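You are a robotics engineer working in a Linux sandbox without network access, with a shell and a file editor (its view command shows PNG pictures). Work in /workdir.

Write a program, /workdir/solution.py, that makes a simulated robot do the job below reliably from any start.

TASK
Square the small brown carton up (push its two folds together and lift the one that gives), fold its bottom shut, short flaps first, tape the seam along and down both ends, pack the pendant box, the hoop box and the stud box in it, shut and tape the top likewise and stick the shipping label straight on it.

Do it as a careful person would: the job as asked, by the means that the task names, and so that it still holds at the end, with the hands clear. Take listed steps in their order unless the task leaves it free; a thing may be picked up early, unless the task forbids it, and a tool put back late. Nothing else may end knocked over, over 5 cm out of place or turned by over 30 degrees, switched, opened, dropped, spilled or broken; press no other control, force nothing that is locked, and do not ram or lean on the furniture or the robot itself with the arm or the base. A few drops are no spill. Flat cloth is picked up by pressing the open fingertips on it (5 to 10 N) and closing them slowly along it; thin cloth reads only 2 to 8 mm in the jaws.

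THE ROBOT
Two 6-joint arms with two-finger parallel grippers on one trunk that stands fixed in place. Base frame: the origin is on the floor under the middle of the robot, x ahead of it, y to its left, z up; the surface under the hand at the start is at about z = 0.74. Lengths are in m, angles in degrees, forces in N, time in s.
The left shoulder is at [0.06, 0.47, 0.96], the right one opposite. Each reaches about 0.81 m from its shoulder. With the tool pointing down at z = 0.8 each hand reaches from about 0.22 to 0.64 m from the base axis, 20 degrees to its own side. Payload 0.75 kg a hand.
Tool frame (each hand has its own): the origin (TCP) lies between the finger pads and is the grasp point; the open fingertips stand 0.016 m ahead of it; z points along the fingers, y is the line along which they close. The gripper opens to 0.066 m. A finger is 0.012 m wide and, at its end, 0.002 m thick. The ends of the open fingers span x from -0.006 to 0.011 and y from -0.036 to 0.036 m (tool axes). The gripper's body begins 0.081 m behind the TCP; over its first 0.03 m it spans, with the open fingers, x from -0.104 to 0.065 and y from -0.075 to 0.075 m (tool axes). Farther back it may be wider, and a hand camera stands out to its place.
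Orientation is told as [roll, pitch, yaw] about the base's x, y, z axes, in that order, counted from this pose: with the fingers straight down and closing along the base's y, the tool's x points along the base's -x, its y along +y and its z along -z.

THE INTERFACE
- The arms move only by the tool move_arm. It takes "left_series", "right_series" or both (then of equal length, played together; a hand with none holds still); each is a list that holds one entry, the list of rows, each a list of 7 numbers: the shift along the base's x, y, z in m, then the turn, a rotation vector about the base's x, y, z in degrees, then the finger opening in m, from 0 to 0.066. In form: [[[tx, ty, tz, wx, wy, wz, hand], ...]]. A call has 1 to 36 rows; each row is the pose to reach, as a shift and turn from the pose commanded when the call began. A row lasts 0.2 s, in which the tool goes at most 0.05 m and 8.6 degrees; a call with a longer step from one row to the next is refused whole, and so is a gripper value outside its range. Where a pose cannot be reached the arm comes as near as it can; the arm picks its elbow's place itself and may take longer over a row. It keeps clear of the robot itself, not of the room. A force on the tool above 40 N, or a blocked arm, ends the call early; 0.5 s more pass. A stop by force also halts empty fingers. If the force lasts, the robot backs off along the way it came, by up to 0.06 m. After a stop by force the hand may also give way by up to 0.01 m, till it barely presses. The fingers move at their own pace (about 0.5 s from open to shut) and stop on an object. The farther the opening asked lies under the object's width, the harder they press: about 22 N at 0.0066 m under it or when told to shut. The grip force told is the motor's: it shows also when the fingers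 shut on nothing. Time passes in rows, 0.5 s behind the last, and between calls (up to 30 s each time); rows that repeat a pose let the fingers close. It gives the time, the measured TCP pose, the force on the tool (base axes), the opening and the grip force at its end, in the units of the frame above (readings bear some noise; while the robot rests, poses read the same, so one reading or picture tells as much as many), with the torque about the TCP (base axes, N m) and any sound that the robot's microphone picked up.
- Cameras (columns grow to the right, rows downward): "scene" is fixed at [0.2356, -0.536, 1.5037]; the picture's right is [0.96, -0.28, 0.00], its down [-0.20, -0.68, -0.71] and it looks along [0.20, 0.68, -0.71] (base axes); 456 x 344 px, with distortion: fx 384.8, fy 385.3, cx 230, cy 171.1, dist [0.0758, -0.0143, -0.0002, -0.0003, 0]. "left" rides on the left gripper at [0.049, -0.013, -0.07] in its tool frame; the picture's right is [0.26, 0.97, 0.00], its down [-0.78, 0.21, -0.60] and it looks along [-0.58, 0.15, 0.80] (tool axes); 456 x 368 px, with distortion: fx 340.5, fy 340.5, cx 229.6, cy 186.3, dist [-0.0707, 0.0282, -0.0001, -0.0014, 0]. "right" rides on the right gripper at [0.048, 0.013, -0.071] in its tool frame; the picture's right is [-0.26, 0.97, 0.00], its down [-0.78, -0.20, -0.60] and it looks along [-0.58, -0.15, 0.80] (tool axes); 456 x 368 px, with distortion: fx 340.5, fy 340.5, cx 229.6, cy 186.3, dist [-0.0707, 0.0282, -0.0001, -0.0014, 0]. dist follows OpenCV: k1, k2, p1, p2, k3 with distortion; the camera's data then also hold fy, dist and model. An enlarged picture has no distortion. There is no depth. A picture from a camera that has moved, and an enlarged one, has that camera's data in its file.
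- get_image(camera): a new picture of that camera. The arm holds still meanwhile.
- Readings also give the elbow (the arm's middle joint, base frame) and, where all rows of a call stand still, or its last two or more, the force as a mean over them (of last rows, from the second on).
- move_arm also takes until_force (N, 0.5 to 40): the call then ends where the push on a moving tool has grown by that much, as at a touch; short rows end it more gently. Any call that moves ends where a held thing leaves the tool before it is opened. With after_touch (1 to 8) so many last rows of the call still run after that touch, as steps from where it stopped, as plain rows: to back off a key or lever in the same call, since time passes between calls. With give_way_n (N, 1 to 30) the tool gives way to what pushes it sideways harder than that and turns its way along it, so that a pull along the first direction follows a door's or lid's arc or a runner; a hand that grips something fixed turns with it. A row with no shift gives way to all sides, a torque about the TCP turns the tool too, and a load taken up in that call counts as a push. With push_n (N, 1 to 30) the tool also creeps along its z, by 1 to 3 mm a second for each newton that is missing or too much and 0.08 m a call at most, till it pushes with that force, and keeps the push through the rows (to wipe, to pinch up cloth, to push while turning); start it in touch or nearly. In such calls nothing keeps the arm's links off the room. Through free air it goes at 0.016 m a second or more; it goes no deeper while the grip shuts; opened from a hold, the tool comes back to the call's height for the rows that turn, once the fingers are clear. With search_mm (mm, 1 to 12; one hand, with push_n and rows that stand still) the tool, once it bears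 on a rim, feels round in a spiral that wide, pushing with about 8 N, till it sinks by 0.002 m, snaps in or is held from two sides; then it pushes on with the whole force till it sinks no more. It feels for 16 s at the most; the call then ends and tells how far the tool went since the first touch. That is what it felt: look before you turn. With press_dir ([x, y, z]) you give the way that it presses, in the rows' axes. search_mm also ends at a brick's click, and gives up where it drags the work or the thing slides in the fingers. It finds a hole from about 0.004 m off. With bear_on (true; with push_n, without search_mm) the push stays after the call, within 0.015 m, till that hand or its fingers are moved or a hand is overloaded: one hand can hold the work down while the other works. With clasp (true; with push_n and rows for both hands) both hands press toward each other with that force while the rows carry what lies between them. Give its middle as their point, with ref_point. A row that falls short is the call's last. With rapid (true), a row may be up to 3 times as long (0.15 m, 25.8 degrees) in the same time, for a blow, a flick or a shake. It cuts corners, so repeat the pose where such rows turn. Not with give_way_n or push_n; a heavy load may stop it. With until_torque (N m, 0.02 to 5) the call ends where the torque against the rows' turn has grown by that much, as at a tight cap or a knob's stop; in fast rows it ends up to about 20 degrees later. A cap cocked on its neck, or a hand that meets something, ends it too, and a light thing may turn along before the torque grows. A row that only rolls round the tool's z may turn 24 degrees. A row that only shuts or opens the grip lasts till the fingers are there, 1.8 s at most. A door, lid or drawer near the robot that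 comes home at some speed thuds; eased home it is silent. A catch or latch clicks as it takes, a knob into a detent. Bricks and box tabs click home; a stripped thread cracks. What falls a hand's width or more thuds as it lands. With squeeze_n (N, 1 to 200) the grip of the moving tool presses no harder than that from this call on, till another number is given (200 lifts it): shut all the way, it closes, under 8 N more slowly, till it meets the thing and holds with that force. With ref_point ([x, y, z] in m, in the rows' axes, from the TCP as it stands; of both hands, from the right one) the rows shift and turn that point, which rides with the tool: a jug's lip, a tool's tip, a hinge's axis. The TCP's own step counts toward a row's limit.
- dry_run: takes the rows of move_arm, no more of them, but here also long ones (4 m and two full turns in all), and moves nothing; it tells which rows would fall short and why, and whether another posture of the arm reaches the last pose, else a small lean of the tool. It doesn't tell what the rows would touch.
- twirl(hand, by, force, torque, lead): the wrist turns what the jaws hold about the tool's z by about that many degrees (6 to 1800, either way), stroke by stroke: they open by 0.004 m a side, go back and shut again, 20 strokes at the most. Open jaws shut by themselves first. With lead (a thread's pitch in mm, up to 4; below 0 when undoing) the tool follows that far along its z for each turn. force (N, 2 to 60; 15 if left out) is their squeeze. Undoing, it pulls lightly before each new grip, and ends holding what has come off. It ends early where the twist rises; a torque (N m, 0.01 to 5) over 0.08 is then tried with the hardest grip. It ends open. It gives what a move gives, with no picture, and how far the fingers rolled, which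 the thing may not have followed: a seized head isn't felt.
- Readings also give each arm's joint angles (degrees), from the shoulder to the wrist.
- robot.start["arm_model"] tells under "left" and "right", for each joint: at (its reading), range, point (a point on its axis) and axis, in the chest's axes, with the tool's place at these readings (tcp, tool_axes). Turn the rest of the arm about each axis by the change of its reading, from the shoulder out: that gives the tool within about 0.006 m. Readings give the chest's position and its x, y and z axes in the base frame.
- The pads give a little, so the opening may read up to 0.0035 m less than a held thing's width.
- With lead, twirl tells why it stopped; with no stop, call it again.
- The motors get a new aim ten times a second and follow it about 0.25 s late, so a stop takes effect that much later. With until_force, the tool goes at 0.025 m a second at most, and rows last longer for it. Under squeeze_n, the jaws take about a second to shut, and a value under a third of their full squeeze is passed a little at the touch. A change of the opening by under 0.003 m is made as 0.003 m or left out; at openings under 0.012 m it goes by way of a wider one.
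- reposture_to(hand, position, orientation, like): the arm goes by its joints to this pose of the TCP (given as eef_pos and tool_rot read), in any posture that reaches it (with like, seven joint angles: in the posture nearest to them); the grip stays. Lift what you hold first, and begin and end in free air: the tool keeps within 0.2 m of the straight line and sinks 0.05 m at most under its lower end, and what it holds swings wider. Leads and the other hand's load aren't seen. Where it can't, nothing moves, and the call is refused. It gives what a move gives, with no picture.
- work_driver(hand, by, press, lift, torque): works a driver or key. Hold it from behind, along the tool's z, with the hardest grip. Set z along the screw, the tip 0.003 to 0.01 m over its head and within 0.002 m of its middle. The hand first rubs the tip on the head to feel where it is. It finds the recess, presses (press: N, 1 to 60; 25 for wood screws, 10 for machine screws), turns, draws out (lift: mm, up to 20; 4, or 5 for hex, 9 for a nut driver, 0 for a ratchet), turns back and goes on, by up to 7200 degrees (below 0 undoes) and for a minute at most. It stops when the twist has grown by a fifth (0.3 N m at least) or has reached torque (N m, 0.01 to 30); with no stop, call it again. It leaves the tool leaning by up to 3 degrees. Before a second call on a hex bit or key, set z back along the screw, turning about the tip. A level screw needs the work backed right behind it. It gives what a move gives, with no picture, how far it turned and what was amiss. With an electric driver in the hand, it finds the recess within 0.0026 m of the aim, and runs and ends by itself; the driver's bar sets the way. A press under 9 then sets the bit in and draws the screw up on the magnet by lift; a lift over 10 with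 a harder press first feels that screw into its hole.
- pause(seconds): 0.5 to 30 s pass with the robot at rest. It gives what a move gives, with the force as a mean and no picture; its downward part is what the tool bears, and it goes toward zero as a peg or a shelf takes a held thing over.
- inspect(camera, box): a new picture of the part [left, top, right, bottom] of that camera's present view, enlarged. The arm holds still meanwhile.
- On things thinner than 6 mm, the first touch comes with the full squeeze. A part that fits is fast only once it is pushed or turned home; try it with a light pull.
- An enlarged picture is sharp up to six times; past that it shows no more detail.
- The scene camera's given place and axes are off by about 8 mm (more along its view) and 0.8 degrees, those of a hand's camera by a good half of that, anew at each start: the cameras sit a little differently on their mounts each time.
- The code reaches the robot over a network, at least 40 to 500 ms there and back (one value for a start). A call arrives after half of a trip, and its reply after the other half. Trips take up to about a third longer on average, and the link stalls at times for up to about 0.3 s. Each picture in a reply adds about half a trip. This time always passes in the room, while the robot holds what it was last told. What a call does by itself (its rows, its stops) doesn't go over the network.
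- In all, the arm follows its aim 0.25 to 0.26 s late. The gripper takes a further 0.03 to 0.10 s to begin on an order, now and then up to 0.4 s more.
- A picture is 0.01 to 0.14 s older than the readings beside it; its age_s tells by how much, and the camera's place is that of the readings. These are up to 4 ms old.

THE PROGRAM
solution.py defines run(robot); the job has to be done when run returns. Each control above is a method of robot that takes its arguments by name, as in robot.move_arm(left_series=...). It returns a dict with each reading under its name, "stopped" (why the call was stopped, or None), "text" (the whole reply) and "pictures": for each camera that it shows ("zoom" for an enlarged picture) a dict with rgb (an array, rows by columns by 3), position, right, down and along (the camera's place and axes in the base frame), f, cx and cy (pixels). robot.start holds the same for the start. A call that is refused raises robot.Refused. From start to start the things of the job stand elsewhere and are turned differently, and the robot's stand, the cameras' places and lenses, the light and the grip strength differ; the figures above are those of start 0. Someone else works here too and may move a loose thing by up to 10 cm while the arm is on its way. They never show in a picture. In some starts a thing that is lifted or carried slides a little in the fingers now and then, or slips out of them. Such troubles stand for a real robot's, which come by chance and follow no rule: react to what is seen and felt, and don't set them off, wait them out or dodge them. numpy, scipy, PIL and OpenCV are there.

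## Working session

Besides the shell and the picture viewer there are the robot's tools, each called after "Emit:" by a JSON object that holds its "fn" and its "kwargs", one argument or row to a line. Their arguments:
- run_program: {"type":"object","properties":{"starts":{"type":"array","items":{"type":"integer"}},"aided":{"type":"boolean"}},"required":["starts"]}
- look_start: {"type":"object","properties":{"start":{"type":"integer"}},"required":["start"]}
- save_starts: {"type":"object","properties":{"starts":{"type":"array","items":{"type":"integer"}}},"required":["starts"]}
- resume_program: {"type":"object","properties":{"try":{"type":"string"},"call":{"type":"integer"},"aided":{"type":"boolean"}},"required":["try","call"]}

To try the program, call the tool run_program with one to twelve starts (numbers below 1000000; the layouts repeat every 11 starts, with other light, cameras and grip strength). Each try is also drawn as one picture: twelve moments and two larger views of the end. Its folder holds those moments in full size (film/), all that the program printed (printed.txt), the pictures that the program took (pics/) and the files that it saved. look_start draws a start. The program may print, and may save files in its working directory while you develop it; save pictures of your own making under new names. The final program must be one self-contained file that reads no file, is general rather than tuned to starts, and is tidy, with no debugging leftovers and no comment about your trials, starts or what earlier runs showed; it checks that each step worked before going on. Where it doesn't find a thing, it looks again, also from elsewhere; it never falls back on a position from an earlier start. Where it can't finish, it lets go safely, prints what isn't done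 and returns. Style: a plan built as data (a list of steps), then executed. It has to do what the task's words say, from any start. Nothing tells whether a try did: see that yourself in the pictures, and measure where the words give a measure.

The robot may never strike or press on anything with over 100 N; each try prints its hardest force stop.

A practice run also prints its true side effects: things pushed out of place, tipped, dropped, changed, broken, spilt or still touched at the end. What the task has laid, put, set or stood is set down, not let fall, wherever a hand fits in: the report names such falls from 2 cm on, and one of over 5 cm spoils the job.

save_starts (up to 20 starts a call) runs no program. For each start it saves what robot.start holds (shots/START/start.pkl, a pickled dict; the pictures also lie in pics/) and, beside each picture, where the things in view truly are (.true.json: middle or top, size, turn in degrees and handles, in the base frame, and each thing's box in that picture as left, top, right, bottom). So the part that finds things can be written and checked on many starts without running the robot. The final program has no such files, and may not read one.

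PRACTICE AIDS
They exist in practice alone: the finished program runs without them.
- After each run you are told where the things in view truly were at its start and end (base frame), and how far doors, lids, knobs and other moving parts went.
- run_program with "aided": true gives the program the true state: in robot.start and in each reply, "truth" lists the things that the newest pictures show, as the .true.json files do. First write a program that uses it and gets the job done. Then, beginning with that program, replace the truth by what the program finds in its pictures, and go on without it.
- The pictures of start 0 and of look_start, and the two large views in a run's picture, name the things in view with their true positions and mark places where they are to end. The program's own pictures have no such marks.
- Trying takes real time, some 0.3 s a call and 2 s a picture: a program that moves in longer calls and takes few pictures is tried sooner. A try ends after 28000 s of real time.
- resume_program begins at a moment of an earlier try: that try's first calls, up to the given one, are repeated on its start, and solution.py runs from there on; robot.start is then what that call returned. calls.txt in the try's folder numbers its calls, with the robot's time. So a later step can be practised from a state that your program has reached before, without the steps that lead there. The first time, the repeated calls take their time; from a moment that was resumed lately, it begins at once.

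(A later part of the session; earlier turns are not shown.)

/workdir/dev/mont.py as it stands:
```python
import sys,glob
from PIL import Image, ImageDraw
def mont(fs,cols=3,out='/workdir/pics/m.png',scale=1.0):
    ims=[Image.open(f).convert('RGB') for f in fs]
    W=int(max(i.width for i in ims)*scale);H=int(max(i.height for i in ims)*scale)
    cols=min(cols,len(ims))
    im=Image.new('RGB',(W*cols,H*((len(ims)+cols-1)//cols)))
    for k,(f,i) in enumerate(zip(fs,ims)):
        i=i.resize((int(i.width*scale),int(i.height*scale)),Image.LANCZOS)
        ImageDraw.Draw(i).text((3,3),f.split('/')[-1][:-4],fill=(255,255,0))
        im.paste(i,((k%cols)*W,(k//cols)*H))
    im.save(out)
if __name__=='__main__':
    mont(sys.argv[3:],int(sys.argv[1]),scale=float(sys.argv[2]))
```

```bash
cd /workdir && P=runs/177_start1102/pics; python3 dev/mont.py 4 0.85 $P/560_zoom.png $P/561_right.png $P/565_right.png $P/578_zoom.png $P/582_right.png $P/584_right.png $P/595_right.png $P/630_right.png; ls runs/177_start1102/film; sed -n 495,524p runs/177_start1102/calls.txt
```

```text
00_0s.png
01_31s.png
02_66s.png
03_102s.png
04_172s.png
05_246s.png
06_381s.png
07_524s.png
08_684s.png
09_802s.png
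10_936s.png
11_1057s.png
495 907.9 s move_arm
496 910.5 s move_arm
497 911.6 s move_arm
498 913.4 s move_arm
499 915.0 s move_arm
500 916.7 s move_arm
501 917.1 s inspect
502 917.7 s get_image
503 918.3 s get_image
504 921.1 s reposture_to
505 922.9 s reposture_to
506 924.7 s reposture_to
507 925.1 s inspect
508 925.7 s get_image
509 928.7 s reposture_to
510 930.7 s reposture_to
511 932.3 s reposture_to
512 932.7 s get_image
513 934.3 s reposture_to
514 935.9 s move_arm
515 937.7 s move_arm
516 939.5 s move_arm
517 940.9 s move_arm
518 943.4 s move_arm
519 945.5 s move_arm
520 948.9 s move_arm
521 950.2 s reposture_to
522 951.8 s reposture_to
523 953.4 s reposture_to
524 953.7 s inspect
```

```bash
cd /workdir && cat src/e_job.py && cat src/y_plan.py
```

```text
# ---------------------------------------------------------------- looking and reaching

PARK = {'left': np.array([0.0, -40, 135, 0, 75, 0]), 'right': np.array([-50.0, -40, 135, 0, 75, 0])}
# Postures from which the hand cameras see the table from many sides.
LOOKS = np.array([[82, -10, 138, -85, 57, -25], [28, 17, 82, 7, 76, -80], [25, 4, 96, 9, 57, -117],
                  [6, 17, 97, -108, -88, -146], [6, -2, 140, 101, 69, 16], [87, 28, 80, 110, -64, 41],
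                  [86, 43, 61, 108, -93, 87], [85, -9, 139, 89, -64, 149], [51, 46, 37, 8, 86, 122],
                  [59, 36, 58, -3, 81, 78]], float)
SIGHT = unit([-0.43, 0, 0.89])      # the way in which a hand camera looks past the fingers


class Bench:
    """Knows where the things are, and gets the hands to them."""

    def __init__(self, robot):
        self.bot = Bot(robot)
        self.left, self.right = self.hands = self.bot.hands
        self.eyes = Eyes(self.bot)
        self.boxes = {name: Box(name) for name in BOX_HUES}
        self.label, self.gun, self.blank, self.carton = Label('label'), Gun('tape gun'), Blank('carton'), Carton('carton')

    def park(self, *hands):
        for hand in hands or self.hands:
            if abs(hand.q - PARK[hand.side]).max() > 3:
                self.bot.move_joints(hand, PARK[hand.side])

    def put_back(self, hand):
        """Sets down what a hand holds, the way it was taken up."""
        (above, *lift), posture = hand.taken
        self.bot.move_joints(hand, posture)
        hand.load, hand.taken = NOTHING, None
        self.bot.go(hand, *lift[-2::-1], step=0.008)
        self.bot.grip(hand, above[2])
        self.bot.fly(hand, above, step=0.015)

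    def let_go(self):
        """Draws the hands back from wherever they are, puts back what they hold and parks them."""
        for hand in self.hands:
            hand.halt()
            if hand.width < 0.01 and hand.taken:
                hand.load, hand.taken = NOTHING, None
            if hand.pos[2] < TABLE + 0.27:
                back = -0.04 * at_height(hand.R[:, 2], 0) ** 3
                with contextlib.suppress(Failed):
                    self.bot.fly(hand, (hand.p + back + 0.02 * UP,),
                                 (at_height(hand.p + back, max(hand.p[2] + 0.06, TABLE + 0.23)),), step=0.012)
        for hand in self.hands:
            with contextlib.suppress(Failed):
                if hand.taken:
                    self.put_back(hand)
                self.park(hand)

    def survey(self):
        """Looks at the table from many sides, which tells the errors of joints and cameras, and finds all things."""
        blocks = self.bot.blocks
        blocks.update(things=Block((0.6, 0), (0.9, 1.4), TABLE + 0.11), back=Block((0.85, 0), (0.56, 1.4), 1.1),
                      wall=Block((0.5, 0.83), (1, 0.4), 1.6))
        for hand in self.hands:
            self.bot.hop(hand, hand.q - [0, 2, 0, 0, 0, 0])
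        self.park()
        views = [self.eyes.zoom(np.array([x, y, LID]), 0.17) for x, y in ((.42, -.1), (.42, .15), (.42, .4), (.62, .2))]
        views = [view for view in views if view]
        for hand in self.hands:
            for q in LOOKS:
                self.bot.move_joints(hand, q)
                views.append(self.eyes.look(hand))
            self.park(hand)
        self.eyes.calibrate(views)
        self.note_room(likeness(views, GRID + TABLE * UP, WOOD, True))
        things = [*self.boxes.values(), self.label, self.gun, self.blank]
        doubtful = [thing for thing in things if not thing.update(views, near=False) or thing.quality < thing.enough + 0.08]
        if doubtful:
            views += self.scan()
        for thing in things:
            if thing in doubtful and not thing.update(views, near=False):
                raise Failed(f'the {thing.name} is not to be seen')
            self.note(thing)
        del blocks['things'], blocks['back']
        blocks['wall'] = Block((0.5, self.gun.values[1] + 0.335), (1, 0.4), 1.6)
        self.lane = np.array([max(self.edge + 0.075, 0.315), -0.3])
        self.queue = sorted(self.boxes, key=lambda name: norm(self.boxes[name].values[:2] - self.lane))

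    def note_room(self, wood):
        """Has the arms keep clear of what stands round the bare part of the table, given a map of where wood shows."""
        blocks, front = self.bot.blocks, bare_up_to(wood, 0.4, -0.65, -0.3)
        blocks['leaflet'] = Block((bare_up_to(wood, 0.5, 0.25, 0.38) + 0.25, 0.275), (0.4, 0.35), 1.1)
        blocks['display'] = Block([(front + 0.2, -0.65), (front + 0.27, -0.65)], (0.4, 0.6), np.array([TABLE + 0.05, 1.1]))
        self.edge = table_edge(wood)

    def note(self, thing):
        """Has the arms keep clear of a thing."""
        along, yaw = thing.axes[:, 0], thing.values[2]
        if isinstance(thing, Box):
            block = Block(thing.centre, BOX[:2], LID, yaw)
        elif thing is self.label:
            block = Block(thing.centre + 0.026 * along, (0.142, 0.12), LABEL_LEVEL, yaw)
        elif thing is self.gun:
            middles = thing.centre + np.array([(-0.12, -0.027, 0), (0, 0, 0), (0.08, -0.04, 0)]) @ thing.axes.T
            block = Block(middles, [(0.14, 0.03), (0.112, 0.112), (0.1, 0.08)], thing.level - np.array([0.01, 0, 0]), yaw)
        elif thing is self.blank:
            run, rise = 2 * HALF_WIDE * toward(thing.values[3])[:2]
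            block = Block(thing.centre + run / 2 * along, (0.21 + abs(run), 0.24), TABLE + 2 * CARD + rise, yaw)
        else:
            block = Block(thing.centre, (0.208, 0.158), thing.level + 0.008 + FLAP * cos(thing.folds.min()), yaw)
        self.bot.blocks[thing.name] = block

    def glance(self, thing):
        """Pictures of a thing from all cameras that face it."""
        views = [self.eyes.zoom(thing.centre, thing.radius)]
        for hand in self.hands:
            ray = (thing.centre - hand.pos) @ hand.rot - LENS * [1, hand.sign, 1]
            if 0.1 < norm(ray) < 0.6 and unit(ray) @ (LENS_AXES[:, 2] * [1, hand.sign, 1]) > cos(28):
                views.append(self.eyes.look(hand))
        views = [view for view in views if view]
        for view, hand in itertools.product(views, self.hands):
            middles, radii = hand.balls(hand.q_read + hand.offset)
            view.cover(middles[0, len(GRIPPER):-6], radii[len(GRIPPER):-6])
        return views

    def peer(self, hand, point, aside=0, leans=(0, 15, -15, 30)):
        """Holds a hand's camera over a place, if it can."""
        course = heading(point - hand.shoulder)
        for lean, distance, swing in itertools.product(leans, (0.28, 0.22), (aside, aside / 2, -20, 20)):
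            axes = tilt(course + swing, lean)
            pose = point - axes @ (distance * SIGHT + LENS), axes, OPEN
            q = self.bot.posture_for(hand, [pose], margin=0.03)
            if q is not None and self.bot.apart(hand, q)[0] > 0.05:
                self.bot.travel(hand, [pose])
                return True
        return False

    def peers(self, thing, hands, aside=0):
        """Pictures of a thing from those hands that can be held over it, one after the other."""
        views = []
        for hand in hands:
            if self.peer(hand, thing.centre, aside):
                views.append(self.eyes.look(hand))
                self.park(hand)
        return views

    def overview(self, thing):
        """Pictures of a thing with no arm over it: from the scene camera, and from a hand if the arms hide it from that."""
        views = self.glance(thing)
        points = corners_of(thing.shape(thing.values))
        if not any((view.shows(view.project(points)) & ~view.at(view.arms, view.project(points))).mean() > 0.7 for view in views):
            views += self.peers(thing, self.hands)
        return views

    def scan(self):
        """Pictures of the whole table from above."""
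        views = []
        for hand in self.hands:
            for x, y in ((0.4, 0.55), (0.4, 0.4), (0.35, 0.15), (0.5, 0.1)):
                if self.peer(hand, np.array([x, hand.sign * y, LID]), -20):
                    views.append(self.eyes.look(hand))
            self.park(hand)
        return views

    def seek(self, thing, free=None):
        """Looks for a thing from elsewhere, with the hands that are free."""
        free, views = self.hands if free is None else free, []
        for aside in (0, 40, -40) if free else ():
            self.park(*free)
            views += [self.eyes.zoom(thing.centre, thing.radius + 0.1)] * (aside == 0) + self.peers(thing, free, aside)
            if thing.update([view for view in views if view]):
                return
        if len(free) < 2 or not thing.update([view for view in views if view] + self.scan(), near=False):
            raise Failed(f'the {thing.name} is not to be seen')

    def find(self, thing, free=None):
        """Looks where a thing is now."""
        if not thing.update(self.glance(thing)):
            self.seek(thing, free)
        self.note(thing)

    def choose(self, route, options, ignore=()):
        """The first option, a hand and what else a route takes, with which that hand can go the route."""
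        return next((option for option in options if self.bot.posture_for(option[0], route(*option), ignore) is not None), None)

    def line_up(self, thing, go, free=None):
        """Has go() bring the hands near a thing, and again till they are near where it is seen from there."""
        sought = False
        for _ in range(4):
            go()
            before = thing.values
            if thing.update(self.glance(thing)) or sought:
                self.note(thing)
                if norm(thing.values[:2] - before[:2]) < 0.025 and abs(wrap(thing.values[2] - before[2], 180)) < 12:
                    return go()
            else:
                self.seek(thing, free)
                self.note(thing)
                sought = True
        raise Failed(f'the {thing.name} does not stay where it is seen')

    def approach(self, thing, route, options, ignore=(), free=None):
        """Brings a hand to the start of a route at a thing. Gives the hand and the route."""
        def go():
            option = self.choose(route, options, (thing.name, *ignore))
            if option is None:
                raise Failed(f'no hand gets at the {thing.name}')
            self.bot.travel(option[0], route(*option), (thing.name, *ignore))
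            return option[0], route(*option)

        return self.line_up(thing, go, free)

    def drag(self, thing, hands, spot, top, moves):
        """Presses the spread fingertips on a spot of a thing and draws it along the table.
        The moves tell the spot's shift in x and y and the turn, from the start on; it makes as many as the arm can."""
        def route(hand, count, lean, way):
            axes = tilt(thing.values[2] + way, lean)
            tip = at_height(thing.centre + thing.axes @ spot, top + 0.003)
            return [by_tip(tip + 0.09 * UP + 0.03 * axes[:, 0], axes, OPEN), by_tip(tip, axes),
                    *[by_tip(tip + at_height(move, 0), spin(move[2]) @ axes) for move in moves[:count]]]

        options = itertools.product(hands, range(len(moves), 0, -1), (0, 12, 24), (0, 180) if thing is self.blank else (90, -90))
        before = thing.centre
        hand, (_, start, *path) = self.approach(thing, route, list(options), ['table', *self.boxes])
        if norm(thing.centre - before) > 0.025:
            return
        legs = np.diff([start[0], *[pose[0] for pose in path]], axis=0)
        self.bot.fly(hand, (start[0] + 0.012 * UP,))
        self.bot.go(hand, start, step=0.006)
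        self.bot.go(hand, start, start, start, *path[:-1], (path[-1][0] + 0.004 * unit(legs[-1]), path[-1][1]),
                    step=max(0.012, norm(legs).sum() / 26), push_n=7)
        self.bot.shift(hand, 0.05 * UP, step=0.02)
        self.bot.hop(hand, hand.q - [0, 4, 0, 0, 0, 0])
        move = moves[len(path) - 1]
        shift = at_height(move, 0) + (np.eye(3) - spin(move[2])) @ thing.axes @ spot
        thing.values = thing.values + np.r_[shift[:2], move[2], np.zeros(len(thing.values) - 3)]
        self.note(thing)


# ---------------------------------------------------------------- the plan

class Job(Erecting, Taping, Packing, Labelling):
    def do(self, steps):
        """Carries out the steps of one stage, and begins it again where one of them fails."""
        for _ in range(ATTEMPTS):
            try:
                for name, *arguments in steps:
                    getattr(self, name)(*arguments)
                return True
            except Exception as trouble:
                print(f'{name}: {trouble}')
                self.let_go()
        return False


ATTEMPTS = 6
FOLDING = [('place_for_folding',), ('fold_short_flaps',), ('hold_short_flaps',), ('fold_near_flap',), ('fold_far_flap',)]
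TAPING = [('place_for_taping',), ('take_gun',), ('raise_gun',), ('hold_top',), ('start_tape',), ('run_tape',), ('end_tape',),
          ('lay_gun',), ('check_tape',)]
PLAN = [
    ('find the things', [('survey',)]),
    ('set the boxes aside', [('clear_boxes',)]),
    ('square the carton up', [('see_blank',), ('slide_blank',), ('lift_fold',), ('overbend',)]),
    ('stand the carton bottom up', [('stand_up',)]),
    ('fold the bottom shut', [*FOLDING, ('true_up',)]),
    ('tape the bottom', TAPING),
    ('put the tape gun back', [('restore_gun',)]),
    ('turn the carton over', [('turn_over',)]),
    ('pack the pendant box', [('place_for_packing',), ('pack', 'pendant box', 1)]),
    ('pack the hoop box', [('place_for_packing',), ('pack', 'hoop box', -1)]),
    ('pack the stud box', [('place_for_packing',), ('pack', 'stud box', 0)]),
    ('fold the top shut', FOLDING),
    ('tape the top', TAPING),
    ('put the tape gun back', [('restore_gun',)]),
    ('take the label', [('place_for_label',), ('take_label',), ('bring_label',), ('check_feeder',)]),
    ('stick the label on', [('lay_label',), ('stick_label',)]),
]


def run(robot):
    job = Job(robot)
    for number, (_, steps) in enumerate(PLAN):
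        if not job.do(steps):
            print('Not done:', '; '.join(what for what, _ in PLAN[number:]))
            return
```

View /workdir/pics/m.png

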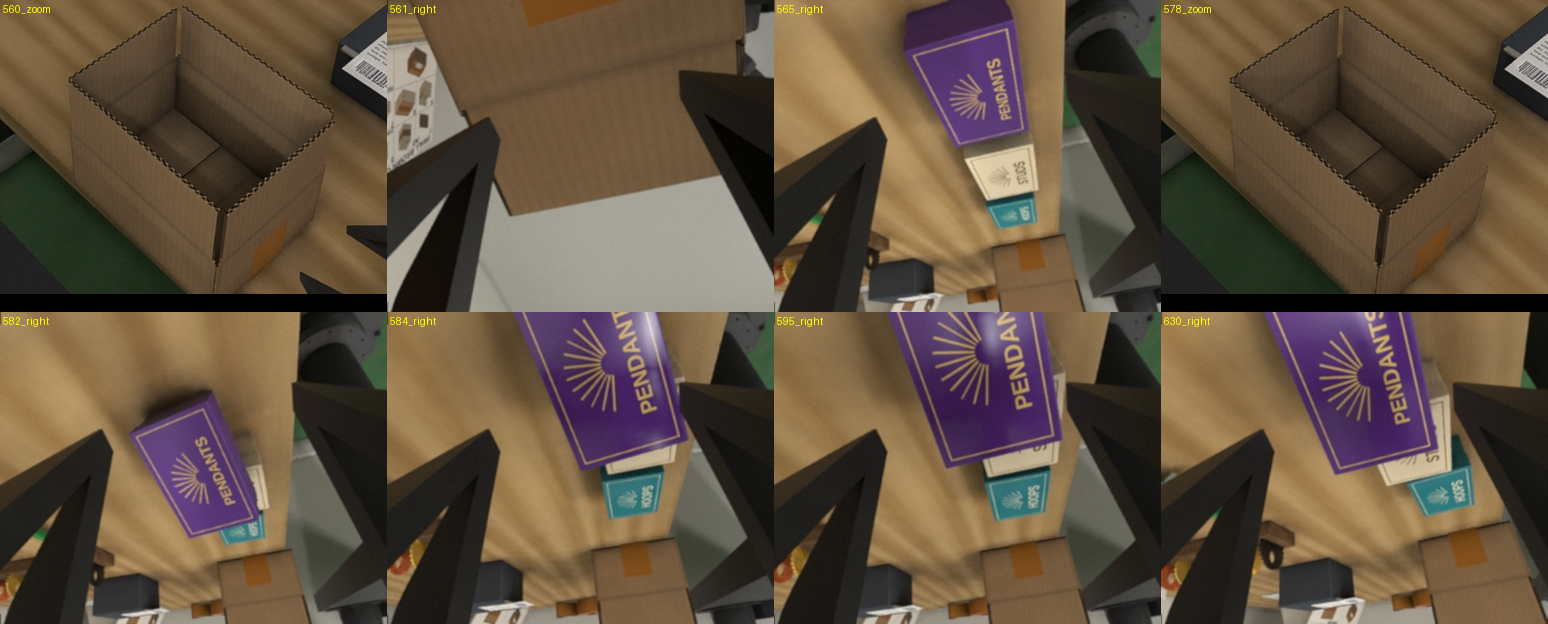

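```bash
cd /workdir && cat dev/aid.py && cat dev/build.sh && sed -n 1,400p src/a_motion.py | grep -n "def \|class " 
```

```text
"""practice aids: truth, marks, logs"""
import pickle, sys, glob, os, time, traceback
import numpy as np
np.set_printoptions(precision=3,suppress=True,linewidth=190)
for f in sorted(glob.glob('/workdir/src/[a-y]_*.py')): exec(compile(open(f).read(),f,'exec'))
from scipy.optimize import least_squares
class Dev: quiet=False; n=0; truth={}; gauge=(0,np.zeros(3)); data=[]; job=None; use_truth=(); finds=0; keep=True; verbose=(); show=(); tell=repr
def to_kin(t):
    t=dict(t); M=spin(Dev.gauge[0])
    for k in ('centre','top','pivot','handles'):
        if k in t: t[k]=np.array(t[k])@M.T+Dev.gauge[1]
    if 'axis' in t: t['axis']=M@t['axis']
    if 'yaw' in t: t['yaw']+=Dev.gauge[0]
    return t
def T_(name): return to_kin(Dev.truth[name])
_call=Bot.call
def call(s,name,**a):
    try: r=_call(s,name,**a)
    except Failed as e: print('   refused',Dev.n,name,str(e)[-60:],np.round(a.get('position',0),3),np.round(a.get('like',0))); raise
    Dev.n+=1
    for t in r.get('truth') or []: Dev.truth[t['name'].replace('small brown ','')]=dict(t,n=Dev.n)
    for l in r['text'].split('\n'):
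        if l and 'left_eef_pos' in r and not l.startswith(('left_','right_','time_s','chest','left joints allow','right joints allow','stopped: None','stops so far','taken')): print('   #',Dev.n,l[:130])
    return r
Bot.call=call
Hand.__repr__=lambda s:f"{s.side[0]} {s.pos} lag {np.round(s.lag*1000).astype(int)} F {np.round(s.force).astype(int)} w {s.width:.4f}"
def carton_from(truth):
    E={k[7:]:v for k,v in truth.items() if k.startswith('carton ') and 'pivot' in v}
    phi=[(180-v['now'] if k=='back wall' else v['now']) for k,v in E.items() if 'wall' in k]
    phi=phi[0] if phi else 90.
    c,s=cos(phi),sin(phi); a=np.array([0.1,0,0]); b=0.075*np.array([c,0,s]); v=np.array([0,1.,0]); n=np.array([s,0,-c])
    M={'right wall':(a-b,-v),'back wall':(a+b,-v),'left wall':(b-a,-v)}
    for nm,sg in (('bottom',-1),('top',1)):
        M[f'front {nm} flap']=(-b+sg*0.0457*v-[0,0,0.0015],sg*a/0.1); M[f'back {nm} flap']=(b+sg*0.0457*v+[0,0,0.002],-sg*a/0.1)
        M[f'left {nm} flap']=(-a+sg*0.0418*v-0.002*n,-sg*b/0.075); M[f'right {nm} flap']=(a+sg*0.0418*v+0.002*n,sg*b/0.075)
    P=np.array([M[k][0] for k in E]); Q=np.array([E[k]['pivot'] for k in E])
    R=Rotation.align_vectors(np.vstack([Q-Q.mean(0),[0.03*np.array(E[k]['axis']) for k in E]]),np.vstack([P-P.mean(0),[0.03*M[k][1] for k in E]]))[0].as_matrix()
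    return Q.mean(0)-R@P.mean(0),R,phi,{k:v['now'] for k,v in E.items() if 'flap' in k}
def true_carton():
    n=max(v['n'] for k,v in Dev.truth.items() if k.startswith('carton') and 'pivot' in v)
    return carton_from({k:to_kin(v) for k,v in Dev.truth.items() if v['n']>=n-2})
def true_values(th):
    if isinstance(th,Box): t=T_(th.name); return np.r_[t['centre'][:2],th.values[2]+wrap(t['yaw']-th.values[2],180)]
    if isinstance(th,Label): t=T_('shipping label'); return np.r_[t['centre'][:2],th.values[2]+wrap(t['yaw']+90-th.values[2],180)]
    if isinstance(th,Gun): t=T_('red tape gun'); return np.r_[(t['centre']+spin(t['yaw'])@[.0335,.01,0])[:2],t['yaw']]
    o,R,phi,fl=true_carton()
    if isinstance(th,Blank): return np.r_[(o-R@(0.075*np.array([cos(phi),0,sin(phi)])))[:2],heading(R[:,0]),phi]
    end='top' if R[2,1]>0 else 'bottom'; su=np.sign(R[:,0]@th.axes[:,0]); sn=np.sign(R[:,2]@np.cross(UP,su*R[:,0]))
    names=['left','right'][::int(su)]+['front','back'][::int(sn)]
    return np.r_[o[:2],heading(su*R[:,0]),phi if su*sn>0 else 180-phi,[fl.get(f'{k} {end} flap',np.nan) for k in names]]
def C(tag='',look=True):
    """prints the true state of the carton"""
    if 'FAKE' in globals(): return
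    if look and not Dev.quiet: Dev.job.bot.call('get_image',camera='scene')
    try: o,R,phi,fl=true_carton()
    except Exception: return print('  ',tag,'no truth')
    tip=np.degrees(np.arccos(abs(R[2]).max())); print(f" {tag} c",o,f'yaw {heading(R[:,0]):.0f}'+f' tip {tip:.0f}'*int(tip>1.5)+f' phi {phi:.0f}',' '.join(f"{k[0]}{k.split()[1][0].replace('b','B')}:{v:.0f}" for k,v in sorted(fl.items()) if abs(v)>2.5))
def Z(point,radius):
    if 'FAKE' not in globals(): Dev.job.eyes.zoom(np.array(point),radius)
def flat(v): return {k:(x.side if k=='hand' and x else x) for k,x in v.__dict__.items() if k not in('tones','slopes','hues')}
def watch(cls):
    inner=cls.update
    def update(th,views,*a,**k):
        before=dict(th.__dict__); t=time.process_time(); ok=inner(th,views,*a,**k)
        try: tv=true_values(th)
        except Exception: tv=None
        Dev.finds+=1
        if Dev.keep and len(views)<10: pickle.dump(dict(cls=type(th).__name__,before=before,views=[flat(v) for v in views],true=tv,found=th.values),open(f'find_{Dev.finds:03d}.pkl','wb'))
        if len(views)<10:
            e='' if tv is None else np.round(np.nan_to_num(np.r_[(th.values-tv)[:2]*1000,wrap((th.values-tv)[2:])])).astype(int).tolist()
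            print(f"  f{Dev.finds} {th.name[:6]} {''.join(v.hand.side[0] if v.hand else 's' for v in views)} q{th.quality:.2f}{'' if ok else ' NOT FOUND'}",th.values[:2],np.round(th.values[2:]).astype(int).tolist(),'err',e,f'{time.process_time()-t:.0f}s')
        if type(th).__name__ in Dev.use_truth and tv is not None: th.values=np.where(np.isnan(tv),th.values,tv); return True
        return ok
    cls.update=update
if 'FAKE' not in globals():
    watch(Thing); Label.update=(lambda u:lambda th,*a,**k:(u(th,*a,**k),len(a[0])<10 and Dev.truth and print('   refined',(th.values-true_values(th))*[1000,1000,1]))[0])(Label.update); _rf=Carton.read_fold
    def rf(th,v,k,*a):
        _rf(th,v,k,*a)
        try: print(f'  fold {k}: {th.folds[k]:.0f} true {true_values(th)[4+k]:.0f}')
        except Exception: print(f'  fold {k}: {th.folds[k]:.0f}')
    Carton.read_fold=rf
_play=Bot.play
def play_(s,tracks,*a,**o):
    ok=_play(s,tracks,*a,**o)
    st=[f for f in traceback.extract_stack() if '/src/' in f.filename]; names={f.name for f in st}
    if names&set(Dev.verbose) and not names&{"touch","feel","settle","travel"} and 'FAKE' not in globals():
        f=[f for f in st if '/a_' not in f.filename][-1]; C(f'{Dev.n} {f.name[:6]}:{f.lineno} '+' '.join(map(Dev.tell,tracks))+' |')
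    return ok
Bot.play=play_
_hop=Bot.hop; _mj=Bot.move_joints
def mj(s,h,goal):
    n=Dev.n; t=time.process_time(); q=h.q; _mj(s,h,goal)
    if time.process_time()-t>0.3 and 'plan' in Dev.show: print('   plan',[f.name for f in traceback.extract_stack() if '/src/' in f.filename][:2],h.side,q.round(),goal.round(),Dev.n-n,'hops %.1fs'%(time.process_time()-t))
Bot.move_joints=mj
def after(cls,name):
    inner=getattr(cls,name)
    def f(s,h,*a,**k):
        n=Dev.n; r=inner(s,h,*a,**k)
        if {f.name for f in traceback.extract_stack()}&set(Dev.verbose): C(f'{Dev.n} {name}({Dev.n-n}) {h} |')
        return r
    setattr(cls,name,f)
after(Bot,'touch'); after(Job,'feel'); after(Bot,'settle')
_pl=View.place
def pl(v,e):
    if not any(v is w for w in Dev.views): Dev.views=Dev.views[-3:]+[v]
    return _pl(v,e)
View.place=pl; Dev.views=[]
def draw(views,solids,name):
    out=[]
    for v in views:
        im=cv2.resize(v.rgb,None,fx=1.5,fy=1.5,interpolation=cv2.INTER_CUBIC)
        for p in v.project(Edges(solids,v.eye,0.003).points(corners_of(solids))): cv2.circle(im,tuple(((p+.5)*1.5-.5).clip(-999,9999).round().astype(int)),1,(0,255,255),-1)
        out.append(cv2.copyMakeBorder(im,0,560-im.shape[0],0,0,0))
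    cv2.imwrite(f'{name}_{Dev.n}.png',np.hstack(out)[...,::-1]); pickle.dump([flat(v) for v in views],open(f'{name}_{Dev.n}.pkl','wb'))
def G_(tag=''):
    """prints where the roller truly is"""
    if 'FAKE' in globals() or not Dev.truth: return
    J=Dev.job; hub,A=J.held_gun(); t=T_('red tape gun'); c=t['centre']; h=t['handles'][0]
    def res(x):
        R=turn(x)@A
        return np.r_[(c+R@[-0.0934,-0.017,0]-h)/0.0005,(np.degrees(np.arccos(R[2,2]))-t['tilt'])/0.4,wrap(heading(R[:,0])-t['yaw'])*np.hypot(R[0,0],R[1,0])/0.5,x/4]
    x=least_squares(res,np.zeros(3),loss='soft_l1').x; G=turn(x)@A; r=c+G@(ROLLER+[.0335,.01,0]); K=J.carton
    print('  ',tag,'roller',np.round(1000*(r-K.centre-0.006*UP)@K.axes).astype(int),'err',np.round(1000*(hub+A@ROLLER-r)@K.axes).astype(int),(-x@K.axes).round().astype(int),'th %.0f'%atan(G[:,0]@K.axes[:,0],-G[2,0]),'axis u,z',np.degrees(G[:,2]@K.axes)[[0,2]].round().astype(int))
if hasattr(Job,'sight_gun'):
    _sg=Job.sight_gun
    def sg(s,v,sp):
        if 'FAKE' in globals(): return
        if len(v)>1 and not Dev.quiet:
            keep=s.gun_grip
            for w in v: _sg(s,[w],sp); G_('only %s'%('r' if w.hand else 's')); s.hold_gun(*keep)
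        _sg(s,v,sp); draw(v,placed(GUN,*s.held_gun()),'gun'); G_('sight grip %s tau %.0f'%(s.gun_grip[0],atan(s.gun_grip[1][0,2],-s.gun_grip[1][2,2])))
    _tg=Job.take_gun
    def tg(s):
        _tg(s)
        if 'FAKE' not in globals() and not Dev.quiet: s.eyes.look(s.left); G_('taken, grip %.0f'%s.left.reading('grip_force'))
    Job.take_gun=tg; Job.sight_gun=sg; _roll=Job.roll
    def roll(s,*a):
        heard=_roll(s,*a)
        if Dev.quiet: hub,A=s.held_gun(); print('  ',Dev.n,np.round(a[-1],3),'F',s.left.force.round(),'est',np.round(1000*s.roller()).astype(int),'th %.0f'%atan(A[:,0]@s.carton.axes[:,0],-A[2,0]),'aside %.0f'%(1000*s.aside),repr(heard))
        elif 'roll' in Dev.show and 'FAKE' not in globals(): Z(s.on_carton(a[-1][0]*.8,0,0.05),0.2); G_(f'{Dev.n} {np.round(a[-1],3)} F {s.left.force.round()}'); s.hold and print('      right',s.right)
        return heard
    Job.roll=roll
KEYS=('command','way','sag','w','p','R','q','offset','load','taken')
def freeze(x):
    if isinstance(x,(Thing,Block)): return ('obj',type(x).__name__,dict(x.__dict__))
    if isinstance(x,Hand): return ('hand',x.side)
    if isinstance(x,dict): return {k:freeze(v) for k,v in x.items()}
    if isinstance(x,tuple): return tuple(map(freeze,x))
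    return x
def thaw(x,job):
    if isinstance(x,tuple) and x and isinstance(x[0],str) and x[0]=='obj': o=object.__new__(globals()[x[1]]); o.__dict__.update(x[2]); return o
    if isinstance(x,tuple) and x and isinstance(x[0],str) and x[0]=='hand': return getattr(job,x[1])
    if isinstance(x,dict): return {k:thaw(v,job) for k,v in x.items()}
    if isinstance(x,tuple): return tuple(thaw(v,job) for v in x)
    return x
def key(last): return '%.2f_%.4f_%.4f'%(last['time_s'],last['left_eef_pos'][0],last['right_eef_pos'][1])
def mark(job,k):
    pickle.dump(dict(k=k,dev={a:getattr(Dev,a) for a in('n','truth','gauge','finds')},errors=job.eyes.errors,blocks=freeze(B.blocks),job=freeze({a:v for a,v in job.__dict__.items() if a not in('bot','eyes','hands','left','right')}),**{h.side:{a:getattr(h,a) for a in KEYS} for h in B.hands}),open(f'mark_{k:02d}_{key(B.last)}.pkl','wb'))
def restore(job,f):
    d=pickle.load(open(f,'rb')); d['dev']['n']+=Dev.n
    for a,v in d['dev'].items(): setattr(Dev,a,v)
    job.__dict__.update(thaw(d['job'],job)); job.bot.blocks=thaw(d['blocks'],job); job.eyes.errors=d['errors']; job.eyes.whole.place(d['errors'])
    for h in job.hands:
        h.__dict__.update(d[h.side])
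        if not len(h.load): h.load=NOTHING
    for b in job.bot.blocks.values(): b.centre=np.atleast_2d(b.centre)[:,:2]; b.axes=b.axes[:2,:2]
    for n,b in job.boxes.items(): b.hue=BOX_HUES[n]
    job.left.taken=job.left.taken or (getattr(job,'gun_taken',None) if len(job.left.load) else None)
    return d['k']+1
def set_gauge(job):
    th=[*job.boxes.values(),job.label,job.gun,job.blank]; P=np.array([true_values(t) for t in th[:5]]); Q=np.array([t.values[:2] for t in th[:5]]); P=P[:,:2]
    a,b=P-P.mean(0),Q-Q.mean(0); ang=atan((a[:,0]*b[:,1]-a[:,1]*b[:,0]).sum(),(a*b).sum()); Dev.gauge=ang,np.r_[Q.mean(0)-spin(ang)[:2,:2]@P.mean(0),0]
    print('gauge %.1f'%ang,Dev.gauge[1],*[f'| {t.name[:4]} q{t.quality:.2f} {1000*norm((t.values-true_values(t))[:2]):.0f}mm {wrap((t.values-true_values(t))[2]):.0f}d' for t in th])
def run(robot):
    if 'FAKE' in globals(): return run_(robot)
    out=sys.stdout; sys.stdout=open('log.txt','w',buffering=1)
    try: run_(robot)
    finally: sys.stdout=out; print(*[l[:200] for l in open('log.txt').read().split('\n') if l.startswith(('STOP','RETRY','END'))],sep='\n')
def run_(robot):
    job=Dev.job=Job(robot); first=0
    if robot.start['time_s']>0 and 'FAKE' not in globals():
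        me=np.array([float(x) for x in key(robot.start).split('_')]); F=sorted(glob.glob('/workdir/runs/*/mark_[0-9]*.pkl'))[::-1]
        D=[abs((np.array([float(x) for x in f[:-4].split('_')[-3:]])-me)*[1,300,300]).sum() for f in F]
        print('resumed',F[int(np.argmin(D))][14:36],'%.2f'%min(D)); first=restore(job,F[int(np.argmin(D))]); first=FIRST or first
    k=first; tries={}
    while k<min(len(STEPS),UNTIL+1):
        try: getattr(job,STEPS[k][1])(*STEPS[k][2:])
        except Exception as e:
            st=STEPS[k][0]; tries[st]=tries.get(st,0)+1; end=not isinstance(e,Failed) or tries[st]>=Dev.attempts or 'FAKE' in globals()
            print('STOP' if end else 'RETRY',Dev.n,STEPS[k][1:],repr(e)[:130],*[f'{os.path.basename(f.filename)[0]}:{f.lineno}' for f in traceback.extract_tb(e.__traceback__)[1:] if '/src/' in f.filename]); C()
            if end: return
            job.let_go()
            k=[s[0] for s in STEPS].index(st); continue
        if k==0:
            if Dev.truth: set_gauge(job)
            print('edge %.3f'%job.edge,'tip',job.label.tip[:2],'leaflet %.2f display %.2f'%(job.bot.blocks['leaflet'].centre[0,0]-.25,job.bot.blocks['display'].centre[0,0]-.2))
        mark(job,k)
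        if STEPS[k][1] in('pack','stick_label') and 'FAKE' not in globals() and Dev.truth: C(); (B_ if STEPS[k][1]=='pack' else L_)()
        k+=1
    print('END t %.0f'%job.bot.last['time_s'])
STEPS=[(n,*s) for n,(w,ss) in enumerate(PLAN) for s in ss]; Dev.attempts=3
def S_(name,nth=0): return [k for k,s in enumerate(STEPS) if s[1]==name][nth]
UNTIL=99; FIRST=None
def why(bot,hand,poses,ignore=(),margin=0.008):
    dense=densify([(poses[0][0],poses[0][1],0)],[poses],0.03,8)[0]; qs=hand.postures(*poses[0][:2])
    if not qs: print('   why: no ik at first pose',poses[0][0])
    for q in qs:
        path=np.array(hand.follow(q,dense)); m,r=hand.balls(path)
        c={n:(round(1000*d.min()),*map(int,np.unravel_index(d.argmin(),d.shape))) for n,b in bot.blocks.items() if n not in ignore for d in [b.distance(m)-r] if d.min()<margin}
        print('   why:',hand.side,len(path),'of',len(dense),'q',path.min(0).round(),path.max(0).round(),c)
_tr=Bot.travel
def tr(s,h,poses,*a):
    if s.posture_for(h,poses,*a) is None: why(s,h,poses,*a)
    return _tr(s,h,poses,*a)
Bot.travel=tr
_ap=Bench.approach
def ap(s,thing,route,options,ignore=(),**k):
    if 'why' in Dev.show and s.choose(route,options,(thing.name,*ignore)) is None:
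        for o in options[:4]: why(s.bot,o[0],route(*o),(thing.name,*ignore))
    return _ap(s,thing,route,options,ignore,**k)
Bench.approach=ap
def B_(tag=''):
    """prints the boxes in the carton's axes"""
    if 'FAKE' in globals(): return
    J=Dev.job; K=J.carton
    print('  ',tag,*[f"| {n[:4]} {np.round(1000*((t['centre']-at_height(K.centre,TABLE))@K.axes)).astype(int)} y{wrap(t['yaw']-K.values[2]-90,180):.0f} t{t['tilt']} a{Dev.n-t['n']}" for n in J.boxes for t in [T_(n)] if norm((t['centre']-K.centre)[:2])<.2])
def L_(tag=''):
    if 'FAKE' in globals(): return
    K=Dev.job.carton; t=T_('shipping label'); print('  ',tag,'label',np.round(1000*(t['centre']-K.centre-.006*UP)@K.axes).astype(int),'yaw %.1f'%wrap(t['yaw']+90-K.values[2],180),t['tilt'],t.get('foot_top_z'),'a',Dev.n-t['n'])
if 'FAKE' not in globals():
    _un=Job.unevenness
    def un(s): r=_un(s); print('   uneven %.2f'%r); return r
    Job.unevenness=un
#!/bin/bash
# build.sh: the real solution.py; build.sh dev: the harness
cd /workdir
if [ "$1" = dev ]; then cp dev/harness.py solution.py; else cat src/0_head.txt src/[a-y]_*.py > solution.py; cp solution.py dev/built_$(date +%H%M).py; wc -l solution.py; fi
22:class Failed(Exception):
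26:def turn(vector):
30:def turn_of(matrix):
34:def spin(angle):
39:def pitch(angle):
44:def cos(angle):
48:def sin(angle):
52:def atan(y, x):
56:def wrap(angle, period=360):
60:def norm(vector):
64:def unit(vector):
68:def heading(vector):
72:def toward(angle):
76:def at_height(point, z):
80:def arc(angle, along, radius):
85:def frame(z, x):
91:def tilt(course, lean, roll=0):
96:def by_tip(tip, axes, opening=None):
115:class Hand:
118:    def __init__(self, bot, side):
132:    def reading(self, name):
136:    def width(self):
140:    def force(self):
144:    def q_read(self):
148:    def pose_read(self):
152:    def pos(self):
156:    def rot(self):
160:    def lag(self):
163:    def chain(self, q):
169:    def fk(self, q):
173:    def postures(self, p, axes):
188:    def follow(self, q, poses):
199:    def pressing(self, pose, force, point):
208:    def balls(self, q):
220:    def halt(self):
225:    def aim(self, q, way):
228:    def trim(self):
234:def densify(start, poses, step, swing):
250:class Block:
253:    def __init__(self, centre, size, top, yaw=0):
256:    def distance(self, points):
261:class Bot:
264:    def __init__(self, robot):
269:    def call(self, name, **arguments):
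279:    def play(self, tracks, step=0.035, swing=6.5, free=False, **options):
303:    def rows(hand, poses):
317:    def go(self, hand, *poses, **options):
320:    def fly(self, hand, *poses, **options):
323:    def shift(self, hand, vector, **options):
326:    def grip(self, hand, opening, **options):
329:    def settle(self, goals, most=0.02):
335:    def track(self, hand, poses, most=0.015, **options):
342:    def clearance(self, hand, q, ignore=()):
347:    def apart(self, hand, q):
353:    def posture_for(self, hand, poses, ignore=(), margin=0.008):
366:    def travel(self, hand, poses, ignore=(), margin=0.008):
375:    def move_joints(self, hand, goal):
378:        def room(q):
385:        def score(corners):
391:        def search(count):
```

```bash
cd /workdir && sed -n '/^class Bot/,$p' src/a_motion.py; sed -n '/^class Box/,/^class Label/p' src/d_things.py; grep -n "^BOX\|^LID\|^TABLE\|^OPEN\|^def by_tip\|^def tilt" -A2 src/*.py src/0_head.txt | head -50
```

```text
class Bot:
    """Moves the two arms in true coordinates."""

    def __init__(self, robot):
        self.robot, self.last, self.heard = robot, robot.start, ''
        self.left, self.right = self.hands = Hand(self, 'left'), Hand(self, 'right')
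        self.blocks = {'table': Block((1, 0), (1.7, 3), TABLE), 'stand': Block((0, 0), (0.356, 1.3), 0.833)}

    def call(self, name, **arguments):
        try:
            reply = getattr(self.robot, name)(**arguments)
        except self.robot.Refused as refusal:
            raise Failed(f'{name} is refused: {refusal}') from None
        if 'left_eef_pos' in reply:
            self.last = reply
        self.heard += ' '.join(re.findall(r'heard: (.*)', reply['text']))
        return reply

    def play(self, tracks, step=0.035, swing=6.5, free=False, **options):
        """Takes one or both hands through poses (place, axes, opening)."""
        hands = list(tracks)
        dense = densify([(h.p, h.R, h.w) for h in hands], [tracks[h] for h in hands], step, swing)
        rows = {h: self.rows(h, poses) for h, poses in zip(hands, dense)}
        for first in range(0, len(dense[0]), 36):
            part = {h: rows[h][first:first + 36] for h in hands}
            series = {f'{h.side}_series': [[[*map(float, p - h.command[0]), *map(float, turn_of(R @ h.command[1].T)),
                                             float(np.clip(pose[2], 0, OPEN))] for (p, R), pose, *_ in part[h]]]
                      for h in hands}
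            reply = self.call('move_arm', **series, **options)
            for h in hands:
                h.command, (h.p, h.R, h.w), h.q, h.way = part[h][-1]
            if reply['stopped'] or any('out of reach' in key for key in reply):
                row = re.search(r'row (\d+)', reply['stopped'] or '')
                for h in hands:
                    h.w = part[h][min(int(row[1]), len(part[h])) - 1 if row else -1][1][2]
                    h.halt()
                raise Failed(reply['stopped'] or 'a hand falls short of its aim')
        if free:
            for h in hands:
                h.trim()

    @staticmethod
    def rows(hand, poses):
        path = hand.follow(hand.q, poses)
        if len(path) < len(poses):
            raise Failed(f'the {hand.side} hand cannot reach {np.round(poses[len(path)][0], 3)}')
        rows, last, way, (p, axes) = [], hand.q, hand.way, hand.command
        for pose, q in zip(poses, path):
            way, last = np.clip(way + (q - last) / 0.06, -1, 1), q
            goal = hand.fk(hand.aim(q, way))
            shift, swing = goal[0] - p, turn_of(goal[1] @ axes.T)
            p = p + shift * min(1, 0.049 / (norm(shift) + 1e-9))
            axes = turn(swing * min(1, 8.4 / (norm(swing) + 1e-9))) @ axes
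            rows.append(((p, axes), pose, q, way))
        return rows

    def go(self, hand, *poses, **options):
        self.play({hand: poses}, **options)

    def fly(self, hand, *poses, **options):
        self.play({hand: poses}, free=True, **options)

    def shift(self, hand, vector, **options):
        self.go(hand, (hand.p + vector,), **options)

    def grip(self, hand, opening, **options):
        self.go(hand, (None, None, opening), **options)

    def settle(self, goals, most=0.02):
        """Aims beyond the goals till the hands are truly there."""
        for _ in range(3):
            if max(norm(h.pos - goal) for h, goal in goals.items()) > 0.0015:
                self.play({h: [(goal + np.clip(h.p - h.pos, -most, most),)] for h, goal in goals.items()})

    def track(self, hand, poses, most=0.015, **options):
        """Goes from pose to pose, making up at each for what the hand fell short at the one before."""
        lead = np.zeros(3)
        for p, *rest in poses:
            self.go(hand, (p + lead, *rest), **options)
            lead = np.clip(lead - 0.8 * (hand.pos - p), -most, most)

    def clearance(self, hand, q, ignore=()):
        """For each row of joint angles, the distance from the things round the arm."""
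        middles, radii = hand.balls(q)
        return np.min([block.distance(middles) - radii for name, block in self.blocks.items() if name not in ignore], (0, 2))

    def apart(self, hand, q):
        """For each row of joint angles, the distance from the other arm."""
        other = self.hands[hand is self.left]
        (middles, radii), (others, their_radii) = hand.balls(q), other.balls(other.q)
        return (norm(middles[:, :, None] - others) - radii[:, None] - their_radii).min((1, 2))

    def posture_for(self, hand, poses, ignore=(), margin=0.008):
        """Joint angles at the first pose from which the arm can go through all poses, or None."""
        dense = densify([(poses[0][0], poses[0][1], 0)], [poses], 0.03, 8)[0]
        best = None, -np.inf
        for q in hand.postures(*poses[0][:2]):
            path = np.array(hand.follow(q, dense))
            if len(path) == len(dense) and self.clearance(hand, path, ignore).min() > margin:
                room = (np.minimum(path - hand.limits[:, 0], hand.limits[:, 1] - path) * [2, 2, 2, 1, 1, 1]).min()
                score = min(room, 20) + min(abs(path[:, 4]).min(), 15) - abs(q - hand.q).sum() / 40
                if room > 5 and path[:, 2].min() > 30 and score > best[1]:
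                    best = q, score
        return best[0]

    def travel(self, hand, poses, ignore=(), margin=0.008):
        """Brings the hand through free air to the first of the poses, in a posture that suits them all."""
        goal = self.posture_for(hand, poses, ignore, margin)
        if goal is None:
            raise Failed(f'the {hand.side} hand has no posture for {np.round(poses[0][0], 3)}')
        if len(poses[0]) > 2 and poses[0][2] is not None and abs(poses[0][2] - hand.w) > 0.002:
            self.grip(hand, poses[0][2])
        self.move_joints(hand, goal)

    def move_joints(self, hand, goal):
        """Goes by the joints, and by way of other postures where the direct way is not free.
        A hand with a load keeps it ahead of the robot and keeps pointing downward."""
        def room(q):
            middles = hand.balls(q)[0]
            rooms = [self.clearance(hand, q), self.apart(hand, q) - 0.01]
            if len(hand.load):
                rooms += [middles[:, 13, 2] - middles[:, 12, 2] + 0.015, middles[:, len(GRIPPER):-6, 0].min(1) - 0.16]
            return np.min(rooms, 0)

        def score(corners):
            path = np.vstack([np.linspace(a, b, int(abs(b - a).max() / 4) + 2) for a, b in zip(corners, corners[1:])])
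            near_ends = [left + abs(path - end).max(1) / 1500 for left, end in zip(at_ends, corners[[0, -1]])]
            short = (room(path) - np.min(near_ends, 0).clip(max=0.03)).min()
            return min(short, 0) - abs(np.diff(corners, axis=0) * [1, 1, 1, 0.4, 0.6, 0.3]).sum() / 40000, short

        def search(count):
            line = corners = np.linspace(hand.q, goal, count + 2)
            result = score(line)
            for number in range(900):
                trial = (line if number < 150 else corners).copy()
                trial[1:-1] += chance.normal(0, 1, (count, 6)) * [20, 20, 20, 30, 25, 30] * chance.choice([0.15, 0.4, 1.2])
                trial[1:-1] = np.clip(trial[1:-1], [max(best[[0, -1], 0].min() - 30, -60), -42, 30, -167, -97, -167],
                                      [min(best[[0, -1], 0].max() + 30, 110), best[[0, -1], 1].max() + 8, 150, 167, 100, 167])
                result, corners = max((result, corners), (score(trial), trial), key=lambda pair: pair[0])
                if number > 300 and result[1] >= 0:
                    break
            return result, corners

        at_ends, chance = room([hand.q, goal]) - 0.004, np.random.default_rng(0)
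        best = np.array([hand.q, goal])
        result = score(best)
        for attempt in range(14):
            if result[1] >= -0.001 * attempt:
                break
            result, best = max((result, best), search(2 + attempt % 2), key=lambda pair: pair[0])
        if result[1] < -0.018:
            raise Failed(f'the {hand.side} arm finds no free way')
        for a, b in zip(best, best[1:]):
            for q in np.linspace(a, b, int(abs(b - a).max() / 70) + 2)[1:]:
                self.hop(hand, q)
        hand.trim()

    def hop(self, hand, q):
        way = np.clip(hand.way + (q - hand.q) / 0.06, -1, 1)
        aim = np.clip(hand.aim(q, way), *hand.limits.T)
        p, axes = hand.fk(aim)
        try:
            self.call('reposture_to', hand=hand.side, position=p.tolist(), like=np.insert(aim, 2, 0).tolist(),
                      orientation=Rotation.from_matrix(axes @ DOWN).as_euler('xyz', True).tolist())
        except Failed:
            if abs(q - hand.q).max() < 12:
                return self.go(hand, hand.fk(q), step=0.015)
            self.hop(hand, (hand.q + q) / 2)
            return self.hop(hand, q)
        if self.last['stopped']:
            hand.halt()
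            raise Failed(self.last['stopped'])
        hand.command, hand.q, hand.way = (p, axes), q, way
        hand.p, hand.R = hand.fk(q)

    def touch(self, hand, direction, distance):
        """Steps along a direction till something stands in the way."""
        push = -hand.force @ direction
        for _ in range(int(distance / 0.003)):
            before = hand.pos
            self.shift(hand, 0.003 * direction)
            push, earlier = -hand.force @ direction, push
            if (hand.pos - before) @ direction < 0.0006 and push > earlier + 3:
                return True
        return False
class Box(Thing):
    size, level, patch, enough, sure = BOX, LID, (0.038, 0.021), 0.48, 0.66

    def __init__(self, name):
        super().__init__(name)
        self.hue = BOX_HUES[name]

    def shape(self, values):
        return placed([slab(*np.outer(self.size, [-0.5, 0.5]))], at_height(values, TABLE + self.size[2] / 2), spin(values[2]))


class TippedBox(Box):
    """A box that has got onto its long side."""
    size, level, patch = BOX[[0, 2, 1]], TABLE + BOX[1], (0.038, 0.011)

    def underside(self, views):
        """The way in which its bottom faces: that is plain, and the lid is printed."""
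        def mottled(out):
            spots = np.array(list(itertools.product(np.linspace(-0.032, 0.032, 25), [0], np.linspace(-0.043, -0.012, 13))))
            points = self.centre + BOX[2] / 2 * out + spots @ self.axes.T
            faces = [view for view in views if unit(view.eye - self.centre) @ out > 0.3 and view.shows(view.project(points)).all()]
            return np.median([view.at(view.tones, view.project(points))[:, 0].std() for view in faces] or 0.05)

        return min(self.axes[:, 1], -self.axes[:, 1], key=mottled)


class Label(Thing):
src/a_motion.py:15:TABLE = 0.74
src/a_motion.py-16-X, Y, UP = np.eye(3)
src/a_motion.py-17-DOWN = np.diag([-1.0, 1.0, -1.0])   # the tool's axes with the fingers straight down
src/a_motion.py:18:OPEN = 0.066                        # widest opening of the fingers
src/a_motion.py-19-TIP = 0.016                         # the fingertips stand this far ahead of the TCP
src/a_motion.py-20-
--
src/a_motion.py:91:def tilt(course, lean, roll=0):
src/a_motion.py-92-    """The tool leaning from straight down to point along a course; roll 0 has the camera below."""
src/a_motion.py-93-    return spin(course) @ pitch(-lean) @ DOWN @ spin(roll)
--
src/a_motion.py:96:def by_tip(tip, axes, opening=None):
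src/a_motion.py-97-    """The pose that puts the fingertips at a place."""
src/a_motion.py-98-    return tip - TIP * axes[:, 2], axes, opening
--
src/b_sight.py:7:LID = TABLE + 0.034                             # the boxes' printed lids give the level
src/b_sight.py-8-WOOD = (0, 0.25, 0.38)                          # lightness, redness and yellowness of the table and the card
src/b_sight.py-9-LENS = np.array([0.0485, -0.013, -0.0705])      # the left camera in its tool's axes; the right one mirrors it
--
src/d_things.py:7:BOX = np.array([0.09, 0.055, 0.034])
src/d_things.py-8-LABEL, LABEL_LEVEL = np.array([0.09, 0.06]), TABLE + 0.075
src/d_things.py:9:BOX_HUES = {'pendant box': (-0.17, 0.3, -0.4), 'hoop box': (-0.1, -0.49, 0), 'stud box': (0.52, 0.13, 0.21)}
src/d_things.py-10-WHITE, RED = (0.6, 0.06, 0.06), (-0.3, 0.49, 0.07)
src/d_things.py-11-CELL = 0.005
--
src/f_boxes.py:5:BOX_GRIP = LID - 0.002      # the TCP's height on a box
src/f_boxes.py-6-
src/f_boxes.py-7-
```

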